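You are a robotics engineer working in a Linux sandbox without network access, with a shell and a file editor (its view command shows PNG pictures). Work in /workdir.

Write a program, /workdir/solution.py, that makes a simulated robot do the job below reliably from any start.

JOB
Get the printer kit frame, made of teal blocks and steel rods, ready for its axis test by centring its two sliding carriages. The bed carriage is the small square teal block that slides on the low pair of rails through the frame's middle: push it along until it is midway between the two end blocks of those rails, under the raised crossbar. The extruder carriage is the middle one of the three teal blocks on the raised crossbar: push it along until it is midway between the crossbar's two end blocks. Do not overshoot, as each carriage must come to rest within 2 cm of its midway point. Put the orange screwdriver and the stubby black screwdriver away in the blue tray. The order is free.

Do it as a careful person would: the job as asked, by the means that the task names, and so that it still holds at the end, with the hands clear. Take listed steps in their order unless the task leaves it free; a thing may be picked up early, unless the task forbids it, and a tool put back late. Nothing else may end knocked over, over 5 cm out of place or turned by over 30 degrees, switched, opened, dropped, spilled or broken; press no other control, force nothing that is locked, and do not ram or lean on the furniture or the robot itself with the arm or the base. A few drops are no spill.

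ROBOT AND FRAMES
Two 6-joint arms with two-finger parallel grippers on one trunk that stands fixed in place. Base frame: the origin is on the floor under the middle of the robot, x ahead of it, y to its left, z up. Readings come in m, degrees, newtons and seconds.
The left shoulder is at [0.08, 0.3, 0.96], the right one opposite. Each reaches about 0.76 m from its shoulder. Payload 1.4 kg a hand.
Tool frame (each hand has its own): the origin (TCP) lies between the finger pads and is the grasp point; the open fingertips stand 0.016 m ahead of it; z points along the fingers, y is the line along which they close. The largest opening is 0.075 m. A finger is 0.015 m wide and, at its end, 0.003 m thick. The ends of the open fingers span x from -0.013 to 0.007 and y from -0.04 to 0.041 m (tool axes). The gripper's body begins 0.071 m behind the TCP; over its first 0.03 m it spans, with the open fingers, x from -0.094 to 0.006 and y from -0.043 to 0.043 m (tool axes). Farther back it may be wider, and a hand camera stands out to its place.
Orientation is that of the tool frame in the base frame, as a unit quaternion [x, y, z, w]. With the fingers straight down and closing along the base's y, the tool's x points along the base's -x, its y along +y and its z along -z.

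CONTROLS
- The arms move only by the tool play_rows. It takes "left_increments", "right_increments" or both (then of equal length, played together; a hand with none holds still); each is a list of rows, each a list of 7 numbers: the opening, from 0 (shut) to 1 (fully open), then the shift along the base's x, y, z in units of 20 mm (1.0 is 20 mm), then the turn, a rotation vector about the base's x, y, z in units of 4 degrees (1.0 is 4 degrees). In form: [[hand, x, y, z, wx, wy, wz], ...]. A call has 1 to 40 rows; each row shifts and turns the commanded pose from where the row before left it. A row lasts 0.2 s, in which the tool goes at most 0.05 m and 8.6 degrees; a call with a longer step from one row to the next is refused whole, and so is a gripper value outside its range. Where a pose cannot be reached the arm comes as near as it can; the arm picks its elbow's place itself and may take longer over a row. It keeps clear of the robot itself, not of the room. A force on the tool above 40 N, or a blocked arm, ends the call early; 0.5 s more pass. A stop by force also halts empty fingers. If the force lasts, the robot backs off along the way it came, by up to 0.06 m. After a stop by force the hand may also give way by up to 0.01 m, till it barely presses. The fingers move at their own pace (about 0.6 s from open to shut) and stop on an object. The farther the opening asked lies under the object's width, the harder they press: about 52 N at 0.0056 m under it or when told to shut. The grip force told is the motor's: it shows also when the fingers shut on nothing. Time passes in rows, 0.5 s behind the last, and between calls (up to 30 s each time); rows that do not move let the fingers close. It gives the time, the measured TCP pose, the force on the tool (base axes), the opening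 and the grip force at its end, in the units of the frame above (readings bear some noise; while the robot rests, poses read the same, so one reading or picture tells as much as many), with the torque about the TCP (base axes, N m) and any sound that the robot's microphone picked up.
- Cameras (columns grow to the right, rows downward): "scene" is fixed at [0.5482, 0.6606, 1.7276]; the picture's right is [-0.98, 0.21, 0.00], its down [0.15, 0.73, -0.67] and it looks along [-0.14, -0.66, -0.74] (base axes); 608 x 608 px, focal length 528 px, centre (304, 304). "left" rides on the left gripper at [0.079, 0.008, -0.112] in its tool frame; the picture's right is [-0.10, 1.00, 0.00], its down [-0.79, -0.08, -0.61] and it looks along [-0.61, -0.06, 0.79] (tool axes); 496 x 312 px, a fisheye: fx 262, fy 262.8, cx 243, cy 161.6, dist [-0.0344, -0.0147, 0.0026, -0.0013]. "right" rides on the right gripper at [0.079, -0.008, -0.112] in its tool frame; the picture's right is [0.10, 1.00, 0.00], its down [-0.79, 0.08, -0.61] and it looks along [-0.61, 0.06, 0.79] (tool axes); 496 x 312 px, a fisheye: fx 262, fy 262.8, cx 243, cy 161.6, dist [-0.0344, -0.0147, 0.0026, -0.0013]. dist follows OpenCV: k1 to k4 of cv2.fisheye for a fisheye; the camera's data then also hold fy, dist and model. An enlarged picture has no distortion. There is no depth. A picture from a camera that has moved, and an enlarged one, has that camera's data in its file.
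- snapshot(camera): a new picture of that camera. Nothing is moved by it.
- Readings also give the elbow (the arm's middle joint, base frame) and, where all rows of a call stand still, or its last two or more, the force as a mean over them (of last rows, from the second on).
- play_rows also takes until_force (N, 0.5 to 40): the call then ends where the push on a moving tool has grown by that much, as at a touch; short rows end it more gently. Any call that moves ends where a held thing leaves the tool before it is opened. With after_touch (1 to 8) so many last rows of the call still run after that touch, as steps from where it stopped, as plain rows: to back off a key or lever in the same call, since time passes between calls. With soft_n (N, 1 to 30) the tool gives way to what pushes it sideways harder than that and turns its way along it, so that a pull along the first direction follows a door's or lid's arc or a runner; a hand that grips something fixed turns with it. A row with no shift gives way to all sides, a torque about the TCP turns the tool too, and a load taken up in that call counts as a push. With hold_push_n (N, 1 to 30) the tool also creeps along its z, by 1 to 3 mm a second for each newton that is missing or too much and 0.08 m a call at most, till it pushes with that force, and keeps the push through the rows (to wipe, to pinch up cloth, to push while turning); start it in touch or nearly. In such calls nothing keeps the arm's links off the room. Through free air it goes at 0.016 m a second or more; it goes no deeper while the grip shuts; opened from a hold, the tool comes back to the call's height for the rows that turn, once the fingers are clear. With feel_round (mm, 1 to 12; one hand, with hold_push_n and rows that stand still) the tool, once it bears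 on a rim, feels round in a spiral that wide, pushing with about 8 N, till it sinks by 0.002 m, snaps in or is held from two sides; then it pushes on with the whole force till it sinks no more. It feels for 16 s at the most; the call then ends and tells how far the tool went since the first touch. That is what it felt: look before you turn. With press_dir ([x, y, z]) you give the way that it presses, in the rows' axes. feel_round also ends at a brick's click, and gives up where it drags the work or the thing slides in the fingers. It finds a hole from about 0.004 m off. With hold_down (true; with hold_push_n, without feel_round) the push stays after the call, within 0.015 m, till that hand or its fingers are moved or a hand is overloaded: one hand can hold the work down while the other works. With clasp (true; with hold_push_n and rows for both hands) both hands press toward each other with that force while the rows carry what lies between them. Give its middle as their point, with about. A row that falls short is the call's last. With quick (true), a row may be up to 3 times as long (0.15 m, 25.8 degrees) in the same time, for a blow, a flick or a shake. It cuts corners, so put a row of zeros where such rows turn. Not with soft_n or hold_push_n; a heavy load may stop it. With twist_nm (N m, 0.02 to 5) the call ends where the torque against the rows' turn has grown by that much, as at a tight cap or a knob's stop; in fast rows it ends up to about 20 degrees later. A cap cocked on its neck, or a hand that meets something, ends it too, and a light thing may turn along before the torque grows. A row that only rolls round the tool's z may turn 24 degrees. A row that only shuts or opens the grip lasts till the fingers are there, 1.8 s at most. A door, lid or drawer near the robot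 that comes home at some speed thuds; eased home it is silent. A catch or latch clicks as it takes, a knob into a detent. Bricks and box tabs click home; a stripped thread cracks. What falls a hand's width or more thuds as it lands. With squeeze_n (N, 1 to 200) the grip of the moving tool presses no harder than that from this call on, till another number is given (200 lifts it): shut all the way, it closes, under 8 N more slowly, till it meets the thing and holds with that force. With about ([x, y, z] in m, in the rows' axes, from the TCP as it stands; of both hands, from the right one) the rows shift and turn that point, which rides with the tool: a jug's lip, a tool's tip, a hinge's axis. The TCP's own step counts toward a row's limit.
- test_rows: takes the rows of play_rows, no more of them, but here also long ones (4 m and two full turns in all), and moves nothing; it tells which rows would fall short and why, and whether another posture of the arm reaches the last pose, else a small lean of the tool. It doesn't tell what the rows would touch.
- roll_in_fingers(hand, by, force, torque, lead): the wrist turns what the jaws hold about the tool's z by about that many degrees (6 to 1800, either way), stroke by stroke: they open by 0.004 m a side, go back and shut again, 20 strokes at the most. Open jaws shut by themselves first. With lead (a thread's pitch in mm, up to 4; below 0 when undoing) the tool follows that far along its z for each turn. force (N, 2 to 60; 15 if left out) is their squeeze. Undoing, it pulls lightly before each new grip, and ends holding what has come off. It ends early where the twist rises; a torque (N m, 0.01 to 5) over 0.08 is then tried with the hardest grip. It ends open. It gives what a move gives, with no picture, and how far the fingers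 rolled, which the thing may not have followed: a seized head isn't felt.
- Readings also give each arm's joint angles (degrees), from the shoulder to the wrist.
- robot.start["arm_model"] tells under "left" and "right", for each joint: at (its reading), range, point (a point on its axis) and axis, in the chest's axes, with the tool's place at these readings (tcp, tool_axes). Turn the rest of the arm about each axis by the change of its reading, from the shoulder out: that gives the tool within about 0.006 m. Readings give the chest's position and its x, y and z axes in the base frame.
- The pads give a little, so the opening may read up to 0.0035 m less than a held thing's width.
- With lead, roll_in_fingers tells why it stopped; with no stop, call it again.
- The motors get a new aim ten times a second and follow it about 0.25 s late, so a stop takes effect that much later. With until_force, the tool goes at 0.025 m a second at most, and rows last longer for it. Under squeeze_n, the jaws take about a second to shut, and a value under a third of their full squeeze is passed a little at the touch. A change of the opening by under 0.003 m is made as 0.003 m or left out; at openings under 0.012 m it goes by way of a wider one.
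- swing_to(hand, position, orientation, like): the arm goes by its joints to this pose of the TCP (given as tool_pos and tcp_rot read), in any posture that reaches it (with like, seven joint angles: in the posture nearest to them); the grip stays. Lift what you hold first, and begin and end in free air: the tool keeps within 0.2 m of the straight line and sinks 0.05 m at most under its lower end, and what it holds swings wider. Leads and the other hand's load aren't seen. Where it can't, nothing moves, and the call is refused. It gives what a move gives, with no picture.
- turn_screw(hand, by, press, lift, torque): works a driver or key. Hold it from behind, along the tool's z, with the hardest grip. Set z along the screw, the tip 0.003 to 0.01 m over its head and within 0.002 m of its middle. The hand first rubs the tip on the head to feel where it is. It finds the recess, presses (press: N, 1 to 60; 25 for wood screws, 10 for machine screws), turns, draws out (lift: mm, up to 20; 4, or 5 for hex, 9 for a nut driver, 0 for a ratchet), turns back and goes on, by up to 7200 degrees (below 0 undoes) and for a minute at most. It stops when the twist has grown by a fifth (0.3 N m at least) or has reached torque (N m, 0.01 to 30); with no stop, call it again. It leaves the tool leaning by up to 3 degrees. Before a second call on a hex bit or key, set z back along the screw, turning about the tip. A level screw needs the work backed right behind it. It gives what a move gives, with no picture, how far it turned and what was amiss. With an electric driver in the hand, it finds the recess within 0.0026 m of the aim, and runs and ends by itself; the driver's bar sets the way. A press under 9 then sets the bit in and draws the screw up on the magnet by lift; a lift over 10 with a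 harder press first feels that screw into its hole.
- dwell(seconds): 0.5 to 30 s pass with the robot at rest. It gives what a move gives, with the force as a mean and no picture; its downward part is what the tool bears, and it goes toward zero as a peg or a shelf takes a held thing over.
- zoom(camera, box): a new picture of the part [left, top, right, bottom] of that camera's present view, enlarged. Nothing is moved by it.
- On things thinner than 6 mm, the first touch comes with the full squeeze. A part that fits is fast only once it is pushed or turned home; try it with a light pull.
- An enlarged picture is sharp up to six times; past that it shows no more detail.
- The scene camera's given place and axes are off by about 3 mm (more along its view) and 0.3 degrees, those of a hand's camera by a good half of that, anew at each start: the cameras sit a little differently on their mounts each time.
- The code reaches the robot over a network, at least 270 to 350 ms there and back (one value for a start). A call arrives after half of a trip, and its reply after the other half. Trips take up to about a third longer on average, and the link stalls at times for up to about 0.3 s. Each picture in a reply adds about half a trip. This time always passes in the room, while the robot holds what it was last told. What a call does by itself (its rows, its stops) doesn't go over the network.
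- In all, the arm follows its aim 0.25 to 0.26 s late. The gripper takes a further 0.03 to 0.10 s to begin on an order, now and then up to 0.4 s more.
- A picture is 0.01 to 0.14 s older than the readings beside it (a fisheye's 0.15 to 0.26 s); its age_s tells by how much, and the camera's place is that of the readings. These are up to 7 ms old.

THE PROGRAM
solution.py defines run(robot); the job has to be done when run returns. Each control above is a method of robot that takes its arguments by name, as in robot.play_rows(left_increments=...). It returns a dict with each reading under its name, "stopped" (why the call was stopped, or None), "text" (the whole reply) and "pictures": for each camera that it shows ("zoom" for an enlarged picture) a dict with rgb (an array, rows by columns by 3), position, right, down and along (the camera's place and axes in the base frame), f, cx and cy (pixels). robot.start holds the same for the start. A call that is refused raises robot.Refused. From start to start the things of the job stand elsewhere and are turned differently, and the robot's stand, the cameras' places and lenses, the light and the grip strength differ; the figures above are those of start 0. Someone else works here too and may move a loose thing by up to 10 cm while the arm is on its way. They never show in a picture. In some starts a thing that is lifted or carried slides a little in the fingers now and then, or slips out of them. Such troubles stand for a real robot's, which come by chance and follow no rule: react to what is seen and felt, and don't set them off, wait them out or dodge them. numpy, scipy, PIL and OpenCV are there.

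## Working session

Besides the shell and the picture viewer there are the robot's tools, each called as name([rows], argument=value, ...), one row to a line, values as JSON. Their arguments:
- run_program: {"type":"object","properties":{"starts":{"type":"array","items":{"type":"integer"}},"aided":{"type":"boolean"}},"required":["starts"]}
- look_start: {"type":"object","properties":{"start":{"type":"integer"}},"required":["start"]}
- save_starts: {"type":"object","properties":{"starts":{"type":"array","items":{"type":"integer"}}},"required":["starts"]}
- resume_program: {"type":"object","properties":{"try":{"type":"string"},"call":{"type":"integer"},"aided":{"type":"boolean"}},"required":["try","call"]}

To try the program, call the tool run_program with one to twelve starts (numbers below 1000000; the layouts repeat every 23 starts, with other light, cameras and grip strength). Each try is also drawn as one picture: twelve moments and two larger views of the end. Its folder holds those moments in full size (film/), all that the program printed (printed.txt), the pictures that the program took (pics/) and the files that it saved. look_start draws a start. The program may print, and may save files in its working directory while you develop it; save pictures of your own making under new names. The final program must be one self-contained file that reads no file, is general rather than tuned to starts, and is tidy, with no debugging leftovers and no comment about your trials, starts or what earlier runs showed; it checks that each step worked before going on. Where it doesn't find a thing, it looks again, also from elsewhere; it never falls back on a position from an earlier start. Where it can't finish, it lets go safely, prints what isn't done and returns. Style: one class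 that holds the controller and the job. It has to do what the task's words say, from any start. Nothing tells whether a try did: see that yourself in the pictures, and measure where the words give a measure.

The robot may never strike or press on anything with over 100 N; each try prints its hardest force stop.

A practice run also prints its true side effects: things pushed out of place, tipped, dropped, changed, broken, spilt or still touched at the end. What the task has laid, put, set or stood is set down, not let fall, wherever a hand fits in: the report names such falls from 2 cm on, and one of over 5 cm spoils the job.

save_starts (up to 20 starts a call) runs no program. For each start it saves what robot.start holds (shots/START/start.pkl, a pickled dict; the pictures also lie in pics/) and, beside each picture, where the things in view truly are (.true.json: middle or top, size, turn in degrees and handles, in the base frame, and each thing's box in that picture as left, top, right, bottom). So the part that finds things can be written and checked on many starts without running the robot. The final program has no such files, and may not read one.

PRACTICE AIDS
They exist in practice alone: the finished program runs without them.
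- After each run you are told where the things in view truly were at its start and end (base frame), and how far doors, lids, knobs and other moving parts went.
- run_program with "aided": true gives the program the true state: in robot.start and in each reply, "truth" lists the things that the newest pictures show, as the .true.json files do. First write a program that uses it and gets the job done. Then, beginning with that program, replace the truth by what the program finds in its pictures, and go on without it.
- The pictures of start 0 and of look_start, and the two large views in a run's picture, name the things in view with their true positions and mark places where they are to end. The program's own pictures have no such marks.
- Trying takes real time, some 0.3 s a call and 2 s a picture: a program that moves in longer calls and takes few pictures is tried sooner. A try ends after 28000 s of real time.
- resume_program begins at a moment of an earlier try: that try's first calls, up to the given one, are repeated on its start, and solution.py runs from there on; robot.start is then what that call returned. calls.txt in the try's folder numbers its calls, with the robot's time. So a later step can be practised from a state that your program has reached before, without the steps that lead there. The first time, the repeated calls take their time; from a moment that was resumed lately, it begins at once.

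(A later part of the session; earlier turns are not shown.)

View /workdir/runs/026_start218/film.png

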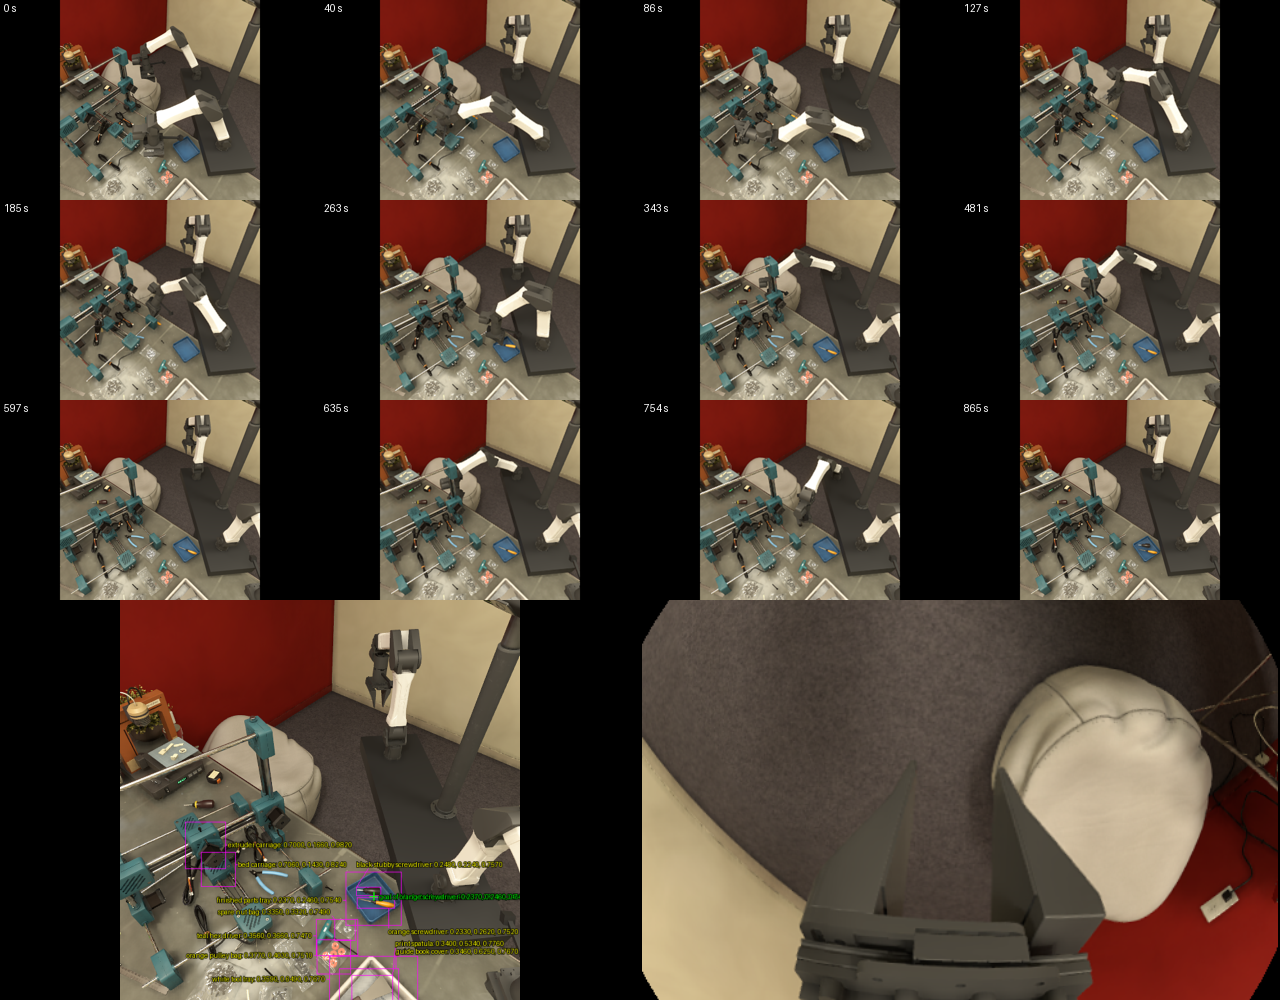

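```bash
cd /workdir && cat src/70_tools.py
```

```text
    # ---------------------------------------------------------------- planning grasps and berths

    @staticmethod
    def radius(tool):
        return tool["profile"][:, 1].max()

    @staticmethod
    def tool_balls(tool):
        """Balls that cover a screwdriver, along its own x from its grip point."""
        along = np.linspace(0.006, tool["profile"][-1, 0] - 0.002, 9)
        return np.c_[along - tool["hold"], np.zeros((9, 2)), np.interp(along, *tool["profile"].T) + 0.001]

    def tray_walls(self):
        walls = [(sign * (TRAY[0] - TRAY_WALL / 2), 0, TRAY[2], TRAY_WALL / 2, *TRAY[1:]) for sign in (-1, 1)]
        walls += [(0, sign * (TRAY[1] - TRAY_WALL / 2), TRAY[2], TRAY[0], TRAY_WALL / 2, TRAY[2]) for sign in (-1, 1)]
        return self.standing(walls, self.hints[TRAY_NAME])

    def standing(self, parts, pose):
        """Boxes for the parts (middle and half size) of a thing that stands on the table."""
        parts = np.array(parts)
        return np.c_[self.placed(parts[:, :3], pose) + TABLE * UP, parts[:, 3:], np.full(len(parts), pose[2])]

    def other_tools(self, name):
        """Boxes for the known screwdrivers but the named one; they are slim, since a light brush does no harm."""
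        boxes = [np.zeros((0, 7))]
        for other in SCREWDRIVERS.keys() & self.poses.keys() - {name}:
            tool, radius = SCREWDRIVERS[other], self.radius(SCREWDRIVERS[other])
            parts = [(half - tool["hold"], 0, radius, half - 0.003, width, width)
                     for half, width in ((tool["handle"] / 2, radius - 0.003), (tool["profile"][-1, 0] / 2, 0.0))]
            boxes.append(self.standing(parts, self.poses[other]))
        return np.vstack(boxes)

    def grasps(self, tool, along, girth):
        """Ways to grip a screwdriver that far along, where it has that radius, with the fingertips on the table.

        They are the TCPs, the tool axes and the ways by which the hand comes and goes, all in the screwdriver's
        own axes, and each one's worth: deep and upright grips, from which the camera sees the handle well, are best.
        """
        rows = np.array(list(itertools.product(range(-48, 49, 6), range(-54, 55, 9), (0, 180), (0, 1))))
        axes = Rotation.from_euler("XYZ", rows[:, :3] + [0, 180, 0], degrees=True).as_matrix()
        pitch, roll, upright = np.abs(axes[:, 2].T)
        depth = (self.radius(tool) - 0.008 * pitch - (girth + SNUG + 0.003) * roll) / upright
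        tcps = [along, 0, 0] + 0.003 * axes[:, :, 0] - (0.016 - depth)[:, None] * axes[:, :, 2]
        aways = np.where(rows[:, 3:] > 0, UP, -axes[:, :, 2])
        bite = depth + 0.006 * pitch
        eyes = tcps + HOVER / 2 * aways + axes @ HAND_EYE
        slant = np.linalg.norm(eyes[:, :2], axis=1) / np.maximum(eyes[:, 2], 0.01)
        unseen = (([-tool["hold"], 0, 0] - eyes) * axes[:, :, 0]).sum(1) + 0.015
        worth = (4 * np.minimum(bite, 0.008) + 0.03 * upright - 0.3 * abs(along)
                 - 0.012 * np.maximum(slant - 0.8, 0) - 0.4 * np.maximum(unseen, 0))
        fingers, balls = self.hand_balls(girth / STROKE)[:FINGER_BALLS], self.tool_balls(tool)
        plane = ((balls[:, :3] - tcps[:, None]) @ axes)[:, :, None, ::2] - fingers[:, :3:2]
        between = (np.linalg.norm(plane, axis=3) < 0.7 * fingers[:, 3] + balls[:, None, 3] - 0.003).any(2)
        keep = (bite > 0.002) & (slant < 2.2) & ~(between & (balls[:, 3] > girth + 0.004)).any(1)
        return tcps[keep], axes[keep], aways[keep], worth[keep]

    def hand_pose(self, tool, own_tcp, own_axes, pose, floor=TABLE):
        """The TCP and tool axes for holds on a screwdriver that lies at pose (either may be many)."""
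        pose = np.transpose(pose)
        middle = np.stack(np.broadcast_arrays(pose[0], pose[1], floor + self.radius(tool)), -1)
        return middle + self.spin(own_tcp, pose[2]), self.turn(UP, pose[2]) @ own_axes

    def obstacles(self, name):
        """All known boxes that the named screwdriver and a hand at it have to keep clear of."""
        return np.vstack([self.frame_boxes(), self.tray_walls(), self.other_tools(name)])

    def rate_descents(self, name, side, tcps, axes, aways, grip):
        """For tool poses reached along given ways: the joints at the top, the room on the way and the arm's ease."""
        boxes = self.obstacles(name)
        joints, slack = zip(*[self.reach(side, tcps + lift * aways, axes) for lift in (0.0, HOVER / 2, HOVER)])
        slack = np.min(slack, axis=0)
        room = np.where(slack > 0.05, np.inf, -np.inf)
        for q in joints:
            able = room > -0.003
            if able.any():
                room[able] = np.minimum(room[able], self.clearance(side, q[able], grip, boxes=boxes, down=True))
        return joints[-1], room, 0.03 * np.minimum(slack, 0.4) - 0.002 * np.abs(joints[0][:, 4:]).sum(1)

    def rate_grasps(self, name, side, own_tcps, own_axes, own_aways, grip):
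        """As rate_descents, for grasps of a screwdriver where it lies, with the room that it has when lifted."""
        tool, pose = SCREWDRIVERS[name], self.poses[name]
        aways, balls = self.spin(own_aways, pose[2]), self.tool_balls(tool)
        tcps, axes = self.hand_pose(tool, own_tcps, own_axes, pose)
        joints, room, ease = self.rate_descents(name, side, tcps, axes, aways, grip)
        lying = self.placed(balls[:, :3], pose) + (TABLE + self.radius(tool)) * UP
        for lift in (0.02, 0.04, HOVER):
            gaps = self.box_distance(lying + lift * aways[:, None], self.frame_boxes()) - balls[:, 3]
            room = np.minimum(room, gaps.min(1) + 0.004)
        return joints, room, ease

    def best_grasps(self, name, side):
        """A hand's best grasps of a screwdriver, no two with the same tool axes; those like a failed one count less."""
        tool, pose, plans = SCREWDRIVERS[name], self.poses[name], []
        for along, play in itertools.product(tool["grips"], (0.006, 0.01)):
            girth = np.interp(tool["hold"] + along + [-0.006, 0, 0.006], *tool["profile"].T).max()
            grip = (girth + play) / STROKE
            tcps, axes, aways, worth = self.grasps(tool, along, girth)
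            joints, room, ease = self.rate_grasps(name, side, tcps, axes, aways, grip)
            merit = worth + ease + 1.5 * play + 2 * np.minimum(room, 0.01) + 0.5 * np.minimum(room, 0.03)
            for tried in self.tried:
                alike = (tried["side"] == side) * np.exp(((axes * tried["own_axes"]).sum((1, 2)) - 3) / 0.12)
                merit -= 0.015 * alike * self.bump(pose, tried["place"], 0.02)
            plans += [dict(name=name, side=side, place=pose, own_tcp=tcps[i], own_axes=axes[i], own_away=aways[i],
                           girth=girth, grip=grip, joints=joints[i], merit=merit[i])
                      for i in np.flatnonzero(room > 0.001)]
        plans.sort(key=lambda plan: plan["merit"])
        distinct = {plan["own_axes"].tobytes(): plan for plan in plans}
        return sorted(distinct.values(), key=lambda plan: -plan["merit"])[:30]

    def plan_grasp(self, name):
        """The best grasp of a screwdriver that leads to the tray, or else to a stopover on the way there."""
        plans = [plan for side in SIDES for plan in self.best_grasps(name, side)]
        plans.sort(key=lambda plan: -plan["merit"])
        berths, direct = self.tray_berths(name), []
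        for plan in plans:
            if direct and plan["merit"] < direct[0][1]["merit"] - 0.012:
                break
            berth = self.plan_berth(plan, berths, 0.004, LEANS[:1])
            if berth:
                direct.append((plan["merit"] + berth["merit"], plan))
        best = max(direct, key=lambda option: option[0])[1] if direct else None
        better = [plan for plan in plans if not best or plan["merit"] > best["merit"] + 0.035]
        berths = better and self.stopovers(name)
        for plan in better:
            berth = self.plan_berth(plan, berths, 0.004, LEANS[:1])
            if berth:
                return dict(plan, stopover=berth)
        if not best:
            raise Unfinished("neither hand can take it from where it lies")
        return dict(best, stopover=None)

    def tray_berths(self, name):
        """Poses in the tray where a screwdriver keeps clear of the walls and the other one, their worth and floor."""
        balls, tray = self.tool_balls(SCREWDRIVERS[name]), self.poses[TRAY_NAME]
        steps = np.arange(-0.04, 0.041, 0.005)
        poses = np.array(list(itertools.product(steps, steps, np.radians(np.arange(0, 360, 6)))))
        poses = np.c_[self.placed(poses, tray)[:, :2], poses[:, 2] + tray[2]]
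        points = self.spin(balls[:, :3], poses[:, 2:]) + poses[:, None] * [1, 1, 0] + (TABLE + TRAY[2]) * UP
        inside = (self.box_distance(points, self.tray_box(tray)) < 0).all(1)
        boxes = np.vstack([self.tray_walls(), self.other_tools(name)])
        room = (self.box_distance(points[inside], boxes) - balls[:, 3]).min(1)
        best = np.argsort(-room)[:min(600, (room > 0.002).sum())]
        return poses[inside][best], 2 * np.minimum(room[best], 0.014), TABLE + TRAY_FLOOR

    def stopovers(self, name):
        """Poses on bare table between a screwdriver and the tray, their worth and floor."""
        balls, cell = self.tool_balls(SCREWDRIVERS[name]), 0.003
        start, tray = (np.r_[self.poses[thing][:2], TABLE] for thing in (name, TRAY_NAME))
        self.park(*SIDES)
        view, length = self.zoom([start, tray], 0.1), np.linalg.norm(tray - start)
        shade = cv2.GaussianBlur(view["dark"], (0, 0), 1.5)
        (shade,), corner = self.plan_view(view, [shade], TABLE, (start + tray) / 2, length / 2 + 0.16, cell)
        bare = cell * ndimage.distance_transform_edt(np.hypot(*np.gradient(shade, cell)) < FAINT)
        poses = np.array(list(itertools.product(np.arange(0.04, max(length, 0.05), 0.02), (-0.03, 0.0, 0.03),
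                                                np.radians(np.arange(0, 360, 20)))))
        heading = np.arctan2(*(tray - start)[1::-1])
        worth = 0.05 * poses[:, 0]
        poses[:, :2] = self.placed(poses, [*start[:2], heading])[:, :2]
        cells = ((self.spin(balls[:, :3], poses[:, 2:]) + poses[:, None])[..., :2] - corner) / cell
        room = (bare[tuple(np.moveaxis(cells.round().astype(int), -1, 0))] - balls[:, 3]).min(1)
        return poses[room > 0.012], (worth + 2 * np.minimum(room, 0.03))[room > 0.012], TABLE

    def plan_berth(self, grasp, berths, margin, leans):
        """The best berth at which a hand with that grasp keeps the margin; None if there is none.

        The hand may take any of the leans, with what it holds; the lowest part of the two then meets the floor.
        """
        tool, (poses, worth, floor), plans = SCREWDRIVERS[grasp["name"]], berths, []
        grip = (grasp["girth"] + RELEASE) / STROKE
        tips = self.hand_balls(grasp["girth"] / STROKE)[:FINGERTIP_BALLS]
        tips[:, :3] = grasp["own_tcp"] + tips[:, :3] @ grasp["own_axes"].T
        balls = np.vstack([self.tool_balls(tool), tips])
        for lean in leans[:len(poses)]:
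            rotation = Rotation.from_rotvec(lean).as_matrix()
            rise = (balls[:, 2] - balls[:, 3]).min() - (balls[:, :3] @ rotation[2] - balls[:, 3]).min()
            own_tcp, own_axes = rotation @ grasp["own_tcp"], rotation @ grasp["own_axes"]
            tcps, axes = self.hand_pose(tool, own_tcp, own_axes, poses, floor + rise)
            joints, room, ease = self.rate_descents(grasp["name"], grasp["side"], tcps, axes, UP, grip)
            ease = ease - 0.02 * np.abs(lean).sum() - 0.003 * np.abs(joints - grasp["joints"])[:, 3:].sum(1)
            merit = np.where(room > margin, worth + np.minimum(room, 0.016) + ease, -np.inf)
            best = merit.argmax()
            if room[best] > margin:
                plans.append(dict(pose=poses[best], tcp=tcps[best], axes=axes[best], away=UP, joints=joints[best],
                                  merit=merit[best]))
        return max(plans, key=lambda plan: plan["merit"], default=None)

    # ---------------------------------------------------------------- picking and placing

    def holds(self):
        """Whether the shut fingers stand as far apart as what they were to grip keeps them."""
        opening = self.state[self.hold["side"] + "_opening"]
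        return 0.7 * self.hold["girth"] < opening < 2 * self.radius(SCREWDRIVERS[self.hold["name"]]) + 0.005

    def gripped_girth(self, grasp):
        """The radius of what is between the fingers, which may have met a thicker part than they aimed at."""
        return max(grasp["girth"], self.state[grasp["side"] + "_opening"] / 2 + 0.001)

    def touch_down(self, side, rows):
        """Let a hand sink for so many rows, until it bears lightly on what is below."""
        self.play(side, [[self.grip[side], 0, 0, 0, 0, 0, 0]] * rows, hold_push_n=TOUCH, press_dir=[0, 0, -1])

    def close_on(self, grasp, tcp, axes):
        """Feel for the table and shut the fingers on it, or just above it where one sinks past its edge."""
        side = grasp["side"]
        self.touch_down(side, 10)
        if self.pose(side)[0][2] < tcp[2] - 0.0075:
            self.settle(side, tcp + 0.003 * UP, axes, rounds=8, speed=0.03)
        else:
            self.set_grip(side, (grasp["girth"] + SNUG) / STROKE)
            self.touch_down(side, 5)
        self.set_grip(side, 0.0)

    def pick(self, grasp):
        """Grip a screwdriver and lift it, with a look before each step down."""
        name, side = grasp["name"], grasp["side"]
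        tool, own = SCREWDRIVERS[name], [grasp[key][None] for key in ("own_tcp", "own_axes", "own_away")]
        self.tried.append(grasp)
        self.park(self.other(side))
        self.set_grip(side, grasp["grip"])
        self.travel(side, grasp["joints"])
        for lift in (HOVER, 0.028, 0.005):
            before = self.poses[name]
            if not self.sight(side, name) or np.cos(self.poses[name][2] - before[2]) < 0.93:
                raise Unfinished("it kept being found elsewhere")
            joints, room, _ = self.rate_grasps(name, side, *own, grasp["grip"])
            if room[0] < -0.002:
                raise Unfinished("it lies too near other things")
            tcp, axes = self.hand_pose(tool, grasp["own_tcp"], grasp["own_axes"], self.poses[name])
            away = self.spin(grasp["own_away"], self.poses[name][2])
            if lift < 0.01 and name not in self.certain:
                raise Unfinished("what was found may be something else")
            self.settle(side, tcp + lift * (away if lift > 0.01 else UP), axes, 2)
        self.close_on(grasp, tcp, axes)
        balls = self.tool_balls(tool)
        balls[:, :3] = (balls[:, :3] - grasp["own_tcp"]) @ grasp["own_axes"]
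        origin = dict(pose=self.poses.pop(name), tcp=tcp, axes=axes, away=away, joints=joints[0])
        self.hold = dict(grasp, balls=balls, origin=origin, girth=self.gripped_girth(grasp))
        self.check_hold()
        self.settle(side, tcp + CARRY * away, axes, 2)
        self.check_hold()

    def check_hold(self):
        if not self.holds():
            raise Unfinished("it would not stay in the fingers")

    @staticmethod
    def cheapest_chain(costs, end):
        """Indices of the cheapest chain of neighbouring cells, one in each layer, that begins and ends in cell end."""
        cells = np.moveaxis(np.indices(costs.shape[1:]), 0, -1)
        totals, chain = [np.where((cells == end).all(-1), 0.0, np.inf)], [end]
        for layer in costs[1:]:
            totals.append(layer + ndimage.minimum_filter(totals[-1], 3))
        for total in totals[-2::-1]:
            near = (np.abs(cells - chain[-1]) <= 1).all(-1)
            chain.append(cells[near][total[near].argmin()])
        return np.ravel_multi_index((np.arange(len(costs)), *np.transpose(chain[::-1])), costs.shape)

    def carry(self, berth):
        """Bring what is held over a berth, keeping it low and on the frame's side of the straight way.

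        So it lands on the table if it slips.  To pass the frame, the hand may rise and lean away from it.
        Where no such way is free, the arm takes any clear one.
        """
        side, boxes = self.hold["side"], np.vstack([self.obstacles(self.hold["name"]), LITTER])
        start, tcp, goal = self.joints(side), self.pose(side)[0], berth["tcp"] + CARRY * berth["away"]
        inward = self.unit(np.cross(UP, goal - tcp))
        inward *= np.sign(inward[:2] @ (self.frame - tcp)[:2])
        count = int(max(np.linalg.norm(goal - tcp) / LANE, np.abs(berth["joints"] - start).max() / 0.08)) + 2
        progress = np.pad(np.linspace(0, 1, count), 4, mode="edge")
        aside, lift, lean = np.mgrid[-1:4, 0:8, 0:5].reshape(3, -1) * [[LANE], [LANE], [0.11]]
        tcps = tcp + progress[:, None, None] * (goal - tcp) + np.outer(aside, inward) + np.outer(lift, UP)
        risk = (CARRY + np.abs(tcps[..., 2] - goal[2])) * (np.exp(-aside / 0.025) + aside / 0.06) + 0.02 * lean
        ways = []
        for turned in (progress, progress ** 3):
            axes = self.skeleton(side, start + np.outer(turned, berth["joints"] - start), self.bias[side])["axes"]
            joints, slack = self.reach(side, tcps, self.turn(np.cross(inward, UP), lean) @ axes[:, None])
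            room = np.where(slack > 0, self.clearance(side, joints, boxes=boxes, down=True), -0.05)
            costs = risk.ravel() + np.exp(-room / 0.005)
            chain = self.cheapest_chain(costs.reshape(-1, 5, 8, 5), (1, 0, 0))
            own_room = self.clearance(side, joints[chain], boxes=boxes, skip=len(self.hold["balls"]), down=True)
            if room[chain].min() > -0.003 and own_room.min() > min(own_room[[0, -1]].min() - 0.005, 0.008):
                ways.append((costs[chain].sum(), joints[chain]))
        if ways:
            self.sweep(side, min(ways, key=lambda way: way[0])[1])
        else:
            self.travel(side, berth["joints"])

    def lay_in_tray(self):
        """Bring what is held over a berth in the tray and lay it there, with a look at the tray before each step."""
        side, name, steps = self.hold["side"], self.hold["name"], 0
        for _ in range(ATTEMPTS):
            berth = self.plan_berth(dict(self.hold, joints=self.joints(side)), self.tray_berths(name), -0.002, LEANS)
            if berth is None:
                raise Unfinished("the hand that holds it finds no room in the tray")
            tcp, axes = self.pose(side)
            above = berth["tcp"] + CARRY * UP
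            if np.linalg.norm(above - tcp) > 0.04 or np.trace(berth["axes"].T @ axes) < 2.9:
                self.carry(berth)
            else:
                self.settle(side, above, berth["axes"], 2)
            tray = self.poses[TRAY_NAME]
            steps = steps + 1 if self.sight(side, TRAY_NAME) else 0
            if steps > 1:
                moved = (self.poses[TRAY_NAME] - tray) * [1, 1, 0]
                if self.lay(dict(berth, pose=berth["pose"] + moved, tcp=berth["tcp"] + moved)):
                    return
                steps, self.guard = 0, self.guard + 0.008
        raise Unfinished("it could not be brought down into the tray")

    def lay(self, berth):
        """Lower what is held on to a berth below it and let go, or lift it again if it does not get down there."""
        side, name = self.hold["side"], self.hold["name"]
        for lift in (0.032, 0.005):
            self.check_hold()
            self.settle(side, berth["tcp"] + lift * berth["away"], berth["axes"], 2)
        self.touch_down(side, 8)
        if self.pose(side)[0][2] > berth["tcp"][2] + 0.014:
            self.settle(side, berth["tcp"] + CARRY * berth["away"], berth["axes"], 2)
            return False
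        self.release(berth["away"])
        self.poses[name] = self.hints[name] = berth["pose"]
        return True

    def release(self, away):
        """Open the fingers a little and, if they are low, lift them off."""
        side, name = self.hold["side"], self.hold["name"]
        tcp, axes = self.pose(side)
        self.set_grip(side, min((self.gripped_girth(self.hold) + RELEASE) / STROKE, 1.0))
        self.hold, self.hints[name] = None, tcp
        self.settle(side, tcp + np.clip(TABLE + 0.085 - tcp[2], 0, HOVER) * away, axes, 2)

    def let_go(self):
        """Put back what is held, or failing that set it down where it is."""
        if not self.hold:
            return
        side, origin = self.hold["side"], self.hold["origin"]
        with contextlib.suppress(Unfinished):
            self.check_hold()
            self.carry(origin)
            self.lay(origin)
        if self.hold:
            if self.holds():
                self.glide(side, np.r_[self.pose(side)[0][:2], origin["tcp"][2]], until_force=15)
            self.release(origin["away"])

    def move(self, name):
        """Take a screwdriver to the tray or to a stopover, and look at it there."""
        self.pick(self.plan_grasp(name))
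        side, stopover = self.hold["side"], self.hold["stopover"]
        if stopover:
            self.carry(stopover)
            self.sight_frame(side)
            if not self.lay(stopover):
                raise Unfinished("it could not be set down on the way")
        else:
            self.lay_in_tray()
        self.sight(side, *([name] if stopover else [TRAY_NAME, name]))

    def put_away(self, name):
        """Move a screwdriver until a look shows it lying in the tray."""
        trouble, self.decoys = "it does not lie in the tray", []
        for attempt in range(ATTEMPTS + 1):
            for thing in (TRAY_NAME, name):
                if thing not in self.poses or not attempt:
                    self.search(thing)
            if self.in_tray(name):
                return
            if attempt == ATTEMPTS:
                raise Unfinished(trouble)
            try:
                self.move(name)
            except Unfinished as reason:
                trouble = str(reason)
                self.let_go()
                if name not in self.certain:
                    self.poses.pop(name, None)
                    self.decoys.append(self.hints.pop(name))
```

```bash
cd /workdir && cat src/30_motion.py && cat replay.py
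```

```text
    # ---------------------------------------------------------------- keeping clear

    def beyond_work(self, points):
        """How far points lie outside the stretch of table between the arms' bases and the frame."""
        gaps = []
        for arm in self.arms.values():
            way, offsets = self.frame[:2] - arm["base"][:2], points[..., :2] - arm["base"][:2]
            gaps.append(np.linalg.norm(offsets - np.clip(offsets @ way / (way @ way), 0, 1)[..., None] * way, axis=-1))
        return np.minimum(*gaps) - WORK

    def guarded_gap(self, side, q):
        """How far a hand is from where the robot, going by its readings, would halt it near its own body."""
        part = self.skeleton(side, q, np.zeros(9))
        balls = part["tcp"][:, None] + GUARDED[:, :3] @ part["axes"].transpose(0, 2, 1)
        feet = [np.linalg.norm((balls - arm["base"])[..., :2], axis=2) - PEDESTAL for arm in self.arms.values()]
        return (np.minimum.reduce([self.box_distance(balls, STAND), *feet]) - GUARDED[:, 3]).min(1) - self.guard

    def gaps(self, side, q, grip=None, boxes=None, skip=0, down=False):
        """For each row of joints, the least gap of each kind between the arm and what is known.

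        The first skip balls of the hand may touch the work.  With down, the fingers may reach the table.
        """
        grip = self.grip[side] if grip is None else grip
        boxes = self.frame_boxes() if boxes is None else boxes
        q = np.reshape(q, (-1, 6))
        balls, radii, hand = self.arm_balls(side, q, grip)
        floors = np.full(len(radii), CLUTTER)
        if down:
            floors[:hand] = TABLE + 0.015
            floors[:hand - len(self.hand_balls(grip)) + FINGER_BALLS] = 0.0
        work = self.box_distance(balls, boxes) - radii
        clutter = np.minimum(balls[..., 2] - floors, np.maximum(balls[..., 2] - TALL, -self.beyond_work(balls))) - radii
        stand = self.box_distance(balls[:, :-UPPER_ARM_BALLS], STAND) - radii[:-UPPER_ARM_BALLS]
        other = self.other(side)
        others, other_radii, _ = self.arm_balls(other, self.joints(other)[None], self.grip[other])
        across = [np.linalg.norm(balls - middle, axis=2) - radii - radius - 0.02
                  for middle, radius in zip(others[0], other_radii) if radius > 0.015]
        own = [np.linalg.norm(balls[:, :hand] - balls[:, index, None], axis=2) - radii[:hand] - radii[index] + 0.01
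               for index in range(-UPPER_ARM_BALLS + 1, 0)]
        kinds = [work[:, skip:hand], work[:, hand:], clutter[:, skip:], stand, np.hstack(across), np.hstack(own)]
        return np.stack([kind.min(1) for kind in kinds] + [self.guarded_gap(side, q)], 1)

    def clearance(self, side, q, grip=None, **options):
        """For each row of joints, the least gap of all."""
        return self.gaps(side, q, grip, **options).min(1)

    @staticmethod
    def other(side):
        return SIDES[1 - SIDES.index(side)]

    @staticmethod
    def between(start, end, step=0.035):
        """Rows of joints from just after start to end."""
        count = int(np.linalg.norm((end - start) * JOINT_WEIGHTS) / step) + 1
        return start + np.linspace(0, 1, count + 1)[1:, None] * (end - start)

    def route(self, side, goal, margin, give):
        """Joint waypoints to goal that keep a margin; None if there are none.

        Near its two ends, each kind of gap need only be as wide as it is there, less give.
        """
        ends = np.array([self.joints(side), goal])
        room = self.gaps(side, ends) - give

        def roomy(rows):
            away = np.linalg.norm((rows[:, None] - ends) * JOINT_WEIGHTS, axis=2)
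            need = np.minimum((room + 0.04 * np.maximum(away[..., None] - 0.05, 0)).min(1), margin)
            return (self.gaps(side, rows) >= need).all(1)

        path = list(ends) if roomy(self.between(*ends)).all() else self.search_route(side, ends, roomy)
        if path is None:
            return None
        for _ in range(60 * (len(path) > 2)):
            first, last = np.sort(self.random.choice(len(path) - 1, 2, replace=False))
            cut = [path[i] + self.random.random() * (path[i + 1] - path[i]) for i in (first, last)]
            if roomy(self.between(*cut)).all():
                path = path[:first + 1] + cut + path[last + 1:]
        return path

    def search_route(self, side, ends, roomy):
        """Grow a tree of roomy moves from each end until they meet, the hand staying near and above both ends."""
        tcps = self.skeleton(side, ends, self.bias[side])["tcp"]
        limits = self.arms[side]["limits"]
        low, high = limits[:, 0] + 0.1, limits[:, 1] - 0.1
        low[[0, 1]], high[0] = (ends[:, 0].min() - 0.3, -1.0), ends[:, 0].max() + 0.3
        samples = self.random.uniform(low, high, (20000, 6))
        part = self.skeleton(side, samples, self.bias[side])
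        near = ((part["tcp"] > tcps.min(0) - [0.2, 0.15, 0.0]) & (part["tcp"] < tcps.max(0) + [0.1, 0.15, 0.3])).all(1)
        near &= self.reach(side, part["tcp"], part["axes"])[1] > 0.05
        trees = [[[ends[0]]], [[ends[1]]]]

        def grow(tree, target, steps):
            """Lengthen the tree's nearest branch toward target; that branch, and whether it has got there."""
            gaps = np.linalg.norm((np.array([branch[-1] for branch in tree]) - target) * JOINT_WEIGHTS, axis=1)
            branch = tree[gaps.argmin()]
            rows = self.between(branch[-1], target)
            free = np.logical_and.accumulate(roomy(rows[:steps])).sum()
            if free < min(3, len(rows)):
                return None, False
            tree.append(branch + [rows[free - 1 if free == len(rows) else free - 2]])
            return tree[-1], free == len(rows)

        for count, sample in enumerate(samples[near][:1500]):
            branch, _ = grow(trees[count % 2], sample, 12)
            if branch:
                across, met = grow(trees[1 - count % 2], branch[-1], None)
                if met:
                    path = branch + across[-2::-1]
                    return path[::-1] if count % 2 else path
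        return None

    # ---------------------------------------------------------------- moving

    def read_pose(self, side):
        return (np.array(self.state[side + "_tool_pos"]),
                Rotation.from_quat(self.state[side + "_tcp_rot"]).as_matrix())

    def pose(self, side):
        """Where the tool truly is, as far as the looks so far tell."""
        tcp, axes = self.read_pose(side)
        part = self.skeleton(side, self.joints(side), np.outer([0, 1], self.bias[side]))
        return tcp + part["tcp"][1] - part["tcp"][0], axes @ part["axes"][0].T @ part["axes"][1]

    def play(self, side, rows, **options):
        """Play rows on one arm; returns why they ended early, or None."""
        for first in range(0, len(rows), 40):
            chunk = np.asarray(rows[first:first + 40], float).tolist()
            try:
                self.state.update(self.robot.play_rows(**{side + "_increments": chunk}, **options))
            except self.robot.Refused as refusal:
                return f"refused: {refusal}"
            if self.state["stopped"]:
                return self.state["stopped"]
        return None

    def follow(self, side, tcps, axes, speed, **options):
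        """Take the tool through poses as they are read, gathering and losing speed gently."""
        tcp, now = self.read_pose(side)
        tcps, turns = np.vstack([tcp, tcps]), Rotation.from_matrix(np.concatenate([[now], axes]))
        angles = (turns[1:] * turns[:-1].inv()).magnitude()
        lengths = np.maximum(np.linalg.norm(np.diff(tcps, axis=0), axis=1), 0.25 * angles) + 1e-9
        marks = np.r_[0, np.cumsum(lengths)]
        count = int(marks[-1] / (0.2 * speed)) + 2
        pace = np.minimum(np.minimum(np.arange(count), np.arange(count)[::-1]) + 1, 2)
        stops = np.minimum(np.r_[0, np.cumsum(pace)] / pace.sum(), 1) * marks[-1]
        points = np.stack([np.interp(stops, marks, tcps[:, i]) for i in range(3)], 1)
        turned = Slerp(marks, turns)(stops)
        rows = np.c_[np.full(count, self.grip[side]), np.diff(points, axis=0) / 0.02,
                     (turned[1:] * turned[:-1].inv()).as_rotvec(degrees=True) / 4]
        return self.play(side, rows, **options)

    def glide(self, side, tcp, axes=None, speed=0.08, **options):
        """A straight move to a true pose; without axes the tool keeps its turn."""
        (read_tcp, read_axes), (true_tcp, true_axes) = self.read_pose(side), self.pose(side)
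        axes = read_axes if axes is None else axes @ true_axes.T @ read_axes
        return self.follow(side, [tcp - true_tcp + read_tcp], [axes], speed, **options)

    def settle(self, side, tcp, axes, rounds=3, speed=0.08):
        """Glide to a true pose and take up what the soft joints leave over."""
        for _ in range(rounds):
            stopped = self.glide(side, tcp, axes, speed)
            if stopped:
                raise Unfinished(f"the {side} hand was stopped ({stopped})")
            if np.linalg.norm(self.pose(side)[0] - tcp) < 0.002:
                return

    def sweep(self, side, path):
        """Take an arm through rows of joints."""
        part = self.skeleton(side, path, np.zeros(9))
        self.bias_doubt[side] = self.bias_doubt[side] + BIAS_DRIFT
        stopped = self.follow(side, part["tcp"], part["axes"], 0.14)
        if stopped:
            raise Unfinished(f"the {side} arm was stopped on its way ({stopped})")

    def travel(self, side, goal):
        """Go to a set of joints by a way that keeps clear of everything known."""
        for margin, give in ((0.035, 0.002), (0.022, 0.002), (0.015, 0.003), (0.011, 0.006)):
            path = self.route(side, goal, margin, give)
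            if path is not None:
                self.sweep(side, np.vstack([self.between(*leg) for leg in zip(path, path[1:])]))
                return
        raise Unfinished(f"the {side} arm has no clear way")

    def park(self, *sides):
        """Swing arms out beside the stand, clear of the work and the scene camera's view; whether all got there."""
        parked = True
        for side in sides:
            goal = PARKED * [np.sign(self.arms[side]["base"][1]), 1, 1, 1, 1, 1]
            try:
                if np.abs(self.joints(side) - goal).max() > 0.2:
                    self.travel(side, goal)
            except Unfinished:
                parked = False
        return parked

    def set_grip(self, side, grip):
        self.grip[side] = grip
        self.play(side, [[grip, 0, 0, 0, 0, 0, 0]] * 2)
import sys,time
from tools_common import *
from core import *
np.set_printoptions(suppress=True,precision=3,linewidth=170)
class R: pass
def open_run(path):
    d=pickle.load(open(f'/workdir/runs/{path}/log.pkl','rb')); r=R(); r.start=d['start']; return PrinterKitJob(r),d['log']
def view_at(J,log,i,keep=False):
    e=log[i-1]; J.state=dict(e['state']); J.frame=e['frame']; J.slid=e['slid'].copy()
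    if 'bias' in e and not keep: J.bias=dict(e['bias']); J.bias_doubt=dict(e['bias_doubt']); J.hold=e['hold']; J.poses=dict(e['poses']); J.grip=dict(e['grip']); J.scene_error=e['scene_error']
    (k,p),=e['reply']['pictures'].items()
    return J.view(e['args']['camera'],p)
def bgr(v,g=.75): return np.ascontiguousarray((255*(v['rgb'][...,::-1]/255)**g).astype(np.uint8))
def dots(im,q,c=(0,0,255),r=1):
    for u in q:
        if np.abs(u).max()<5000: cv2.circle(im,(int(u[0]),int(u[1])),r,c,-1)
def overlay(J,v,slid=None):
    im=bgr(v); b=J.frame_boxes(slid=slid); o,p,n=J.box_outline(b[:14],v['eye']); P=J.on_boxes(b,o,p); k=J.in_sight(v,J.on_boxes(b,o,p+.003*n),b)
    dots(im,J.project(v,P[k])); return im
def sheet(ims,cols,path='/tmp/a.png',h=312):
    ims=[cv2.resize(i,(int(i.shape[1]*h/i.shape[0]),h),interpolation=cv2.INTER_AREA) for i in ims]
    rows=[np.hstack(ims[i:i+cols]) for i in range(0,len(ims),cols)]; w=max(r.shape[1] for r in rows)
    cv2.imwrite(path,np.vstack([np.pad(r,((0,0),(0,w-r.shape[1]),(0,0))) for r in rows]))
def restore(J,log,i):
    e=log[i-1]; J.state=dict(e['state']); J.state.update({k:v for k,v in e['reply'].items() if k!='pictures'}); J.frame=e['frame']; J.slid=e['slid'].copy()
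    J.bias=dict(e['bias']); J.bias_doubt=dict(e['bias_doubt']); J.hold=e['hold']; J.poses=dict(e['poses']); J.grip=dict(e['grip']); J.scene_error=e['scene_error']; J.hints=dict(e['hints']); J.certain=set(e['certain']); J.decoys=list(e['decoys'])
def played(J,log,i):
    """joints of the rows of call i"""
    restore(J,log,i-1); e=log[i-1]; s='left' if 'left_increments' in e['args'] else 'right'; rows=np.array(e['args'][s+'_increments']); p,A=J.read_pose(s); P=[];AA=[]
    for r in rows: p=p+r[1:4]*.02; A=Rotation.from_rotvec(r[4:]*4,degrees=True).as_matrix()@A; P.append(p); AA.append(A)
    b=J.bias[s]; J.bias[s]=np.zeros(9); q=J.reach(s,np.array(P),np.array(AA))[0]; J.bias[s]=b; return s,q
```

```bash
cd /workdir && ls runs/026_start218 runs/026_start218/film | head -40; sed -n 1,200p runs/026_start218/trace.txt | cut -c1-220 | grep -n "" | sed -n 55,110p
```

```text
runs/026_start218:
calls.txt
film
film.png
log.pkl
pics
printed.txt
solution.py
trace.txt

runs/026_start218/film:
00_0s.png
01_40s.png
02_86s.png
03_127s.png
04_185s.png
05_263s.png
06_343s.png
07_481s.png
08_597s.png
09_635s.png
10_754s.png
11_865s.png
55: 53 tool s orange [350, 100] 0.14 [422, -15, 315] 0.51
56: 54 tool s orange [550, 320] 0.14 [693, 273, 258] 0.16
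57: 55 tool s orange [410, -120] 0.14 [421, -14, 316] 0.52
58: 56 tool s orange [310, 320] 0.14 None 0.0
59: 57 tool s orange [590, 400] 0.14 [705, 291, 289] 0.4
60: 58 tool s orange [430, -340] 0.14 [567, -245, 267] -0.04
61: 59 tool s orange [590, -160] 0.14 [644, -19, 139] 0.27
62: 60 tool s orange [590, 100] 0.14 [618, 1, 144] 0.48
63: 61 tool s orange [170, -120] 0.14 None 0.0
64: 63 travel l [438, -16, 907] t 128
65: 64 sight l 65/65 d0.4[-3, -3, 0] sd[1, 1, 2] slid[-2, 4]+-[4.0, 4.0] sh[1, -1, 1] tw[-0.3, 0.9, 1.8]
66: 64 tool l orange [430, -40] 0.14 [421, -16, 315] 0.86
67: 64 GRASP orange screwdriver left [ 0.16  0.1  -0.98] -1.0 [-5, -1, 10] 8 0.48 [0. 0. 1.] stopover None cpu 1.6
68: 65 grip l 0.48 36 0.0
69: 66 travel l [415, -15, 818] t 138
70: 67 sight l 62/115 d0.3[1, -3, 1] sd[2, 1, 2] slid[0, 4]+-[2.1, 4.0] sh[3, -1, 0] tw[-0.7, -0.2, 2.1]
71: 67 tool l orange [421, -16] 0.02 [425, 7, 301] 0.23
72: 67 tool l orange [421, -16] 0.14 [403, 36, 321] 0.56
73: 67 SEARCH orange screwdriver t 138
74: 68 travel l [58, 557, 947] t 150
75: 70 tool s orange [421, -16] 0.02 [441, 1, 327] -0.07
76: 70 tool s orange [410, -20] 0.14 [398, 45, 139] 0.49
77: 71 tool s orange [421, -16] 0.02 [441, 1, 327] -0.07
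78: 71 tool s orange [350, 60] 0.14 [400, 45, 144] 0.49
79: 72 tool s orange [421, -16] 0.02 [441, 1, 327] -0.07
80: 72 tool s orange [470, -100] 0.14 [403, 42, 320] 0.48
81: 73 tool s orange [421, -16] 0.02 [417, -20, 49] -0.04
82: 73 tool s orange [590, 40] 0.14 [618, 1, 144] 0.47
83: 74 travel l [369, -12, 894] t 165
84: 75 sight l 109/171 d0.7[4, 5, 1] sd[1, 1, 2] slid[-2, 4]+-[2.2, 3.9] sh[4, 3, 1] tw[0.3, -1.0, 1.6]
85: 75 tool l orange [421, -16] 0.02 None 0.0
86: 75 tool l orange [410, 20] 0.14 [402, 35, 322] 0.69
87: 75 UNFINISHED it kept being found elsewhere
88: 75 GRASP orange screwdriver left [ 0.31  0.39 -0.87] -1.0 [43, -4, 10] 2 0.21 [-0.31 -0.39  0.87] stopover None cpu 1.7
89: 76 grip l 0.21 16 0.1
90: 77 travel l [406, -4, 812] t 175
91: 78 sight l 106/201 d1.2[-2, -2, -2] sd[2, 1, 1] slid[-2, 3]+-[2.5, 2.7] sh[3, 1, 0] tw[-1.0, -1.2, 2.0]
92: 78 tool l orange [402, 35] 0.02 [406, 34, 321] 0.62
93: 78 tool l orange [402, 35] 0.14 [405, 35, 321] 0.62
94: 79   glide l [3, 4, 0] off [-3, 1, -3] z 808 F [-3, 3, 1] 
95: 80   glide l [3, -1, 3] off [-1, 0, 0] z 811 F [-4, 5, 0] 
96: 81 sight l 97/192 d0.2[-1, -2, 0] sd[2, 1, 1] slid[-2, 3]+-[2.5, 2.6] sh[2, -1, 0] tw[-1.0, -1.3, 2.2]
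97: 81 tool l orange [405, 35] 0.02 [405, 36, 322] 0.67
98: 81 tool l orange [405, 35] 0.14 [406, 35, 321] 0.68
99: 82   glide l [18, 6, -28] off [0, 3, 2] z 784 F [-3, 3, 1] 
100: 83   glide l [0, -3, -2] off [2, -2, -1] z 782 F [1, -2, 0] 
101: 84 sight l 97/185 d0.5[-8, -3, 2] sd[2, 1, 1] slid[-3, 4]+-[3.2, 3.1] sh[-6, -4, 3] tw[-0.6, -1.1, 2.4]
102: 84 tool l orange [406, 35] 0.02 [398, 33, 321] 0.7
103: 85   glide l [12, 6, -21] off [-2, 0, 0] z 763 F [-6, 7, 2] 
104: 86   touch l [1, 0, -2] z 761 F [-6, 5, 5] 2.8 
105: 87 grip l 0.11 8 0.0
106: 88   touch l [0, 0, 0] z 760 F [-4, 4, 6] 1.8 
107: 89 grip l 0.0 4 57.4
108: 90   glide l [-23, 0, 35] off [3, 3, -20] z 775 F [5, -5, -2] 
109: 91   glide l [-3, -3, 20] off [-3, 4, -3] z 792 F [4, -4, -2] 
110: 91 CARRY [249, 266, 762]
```

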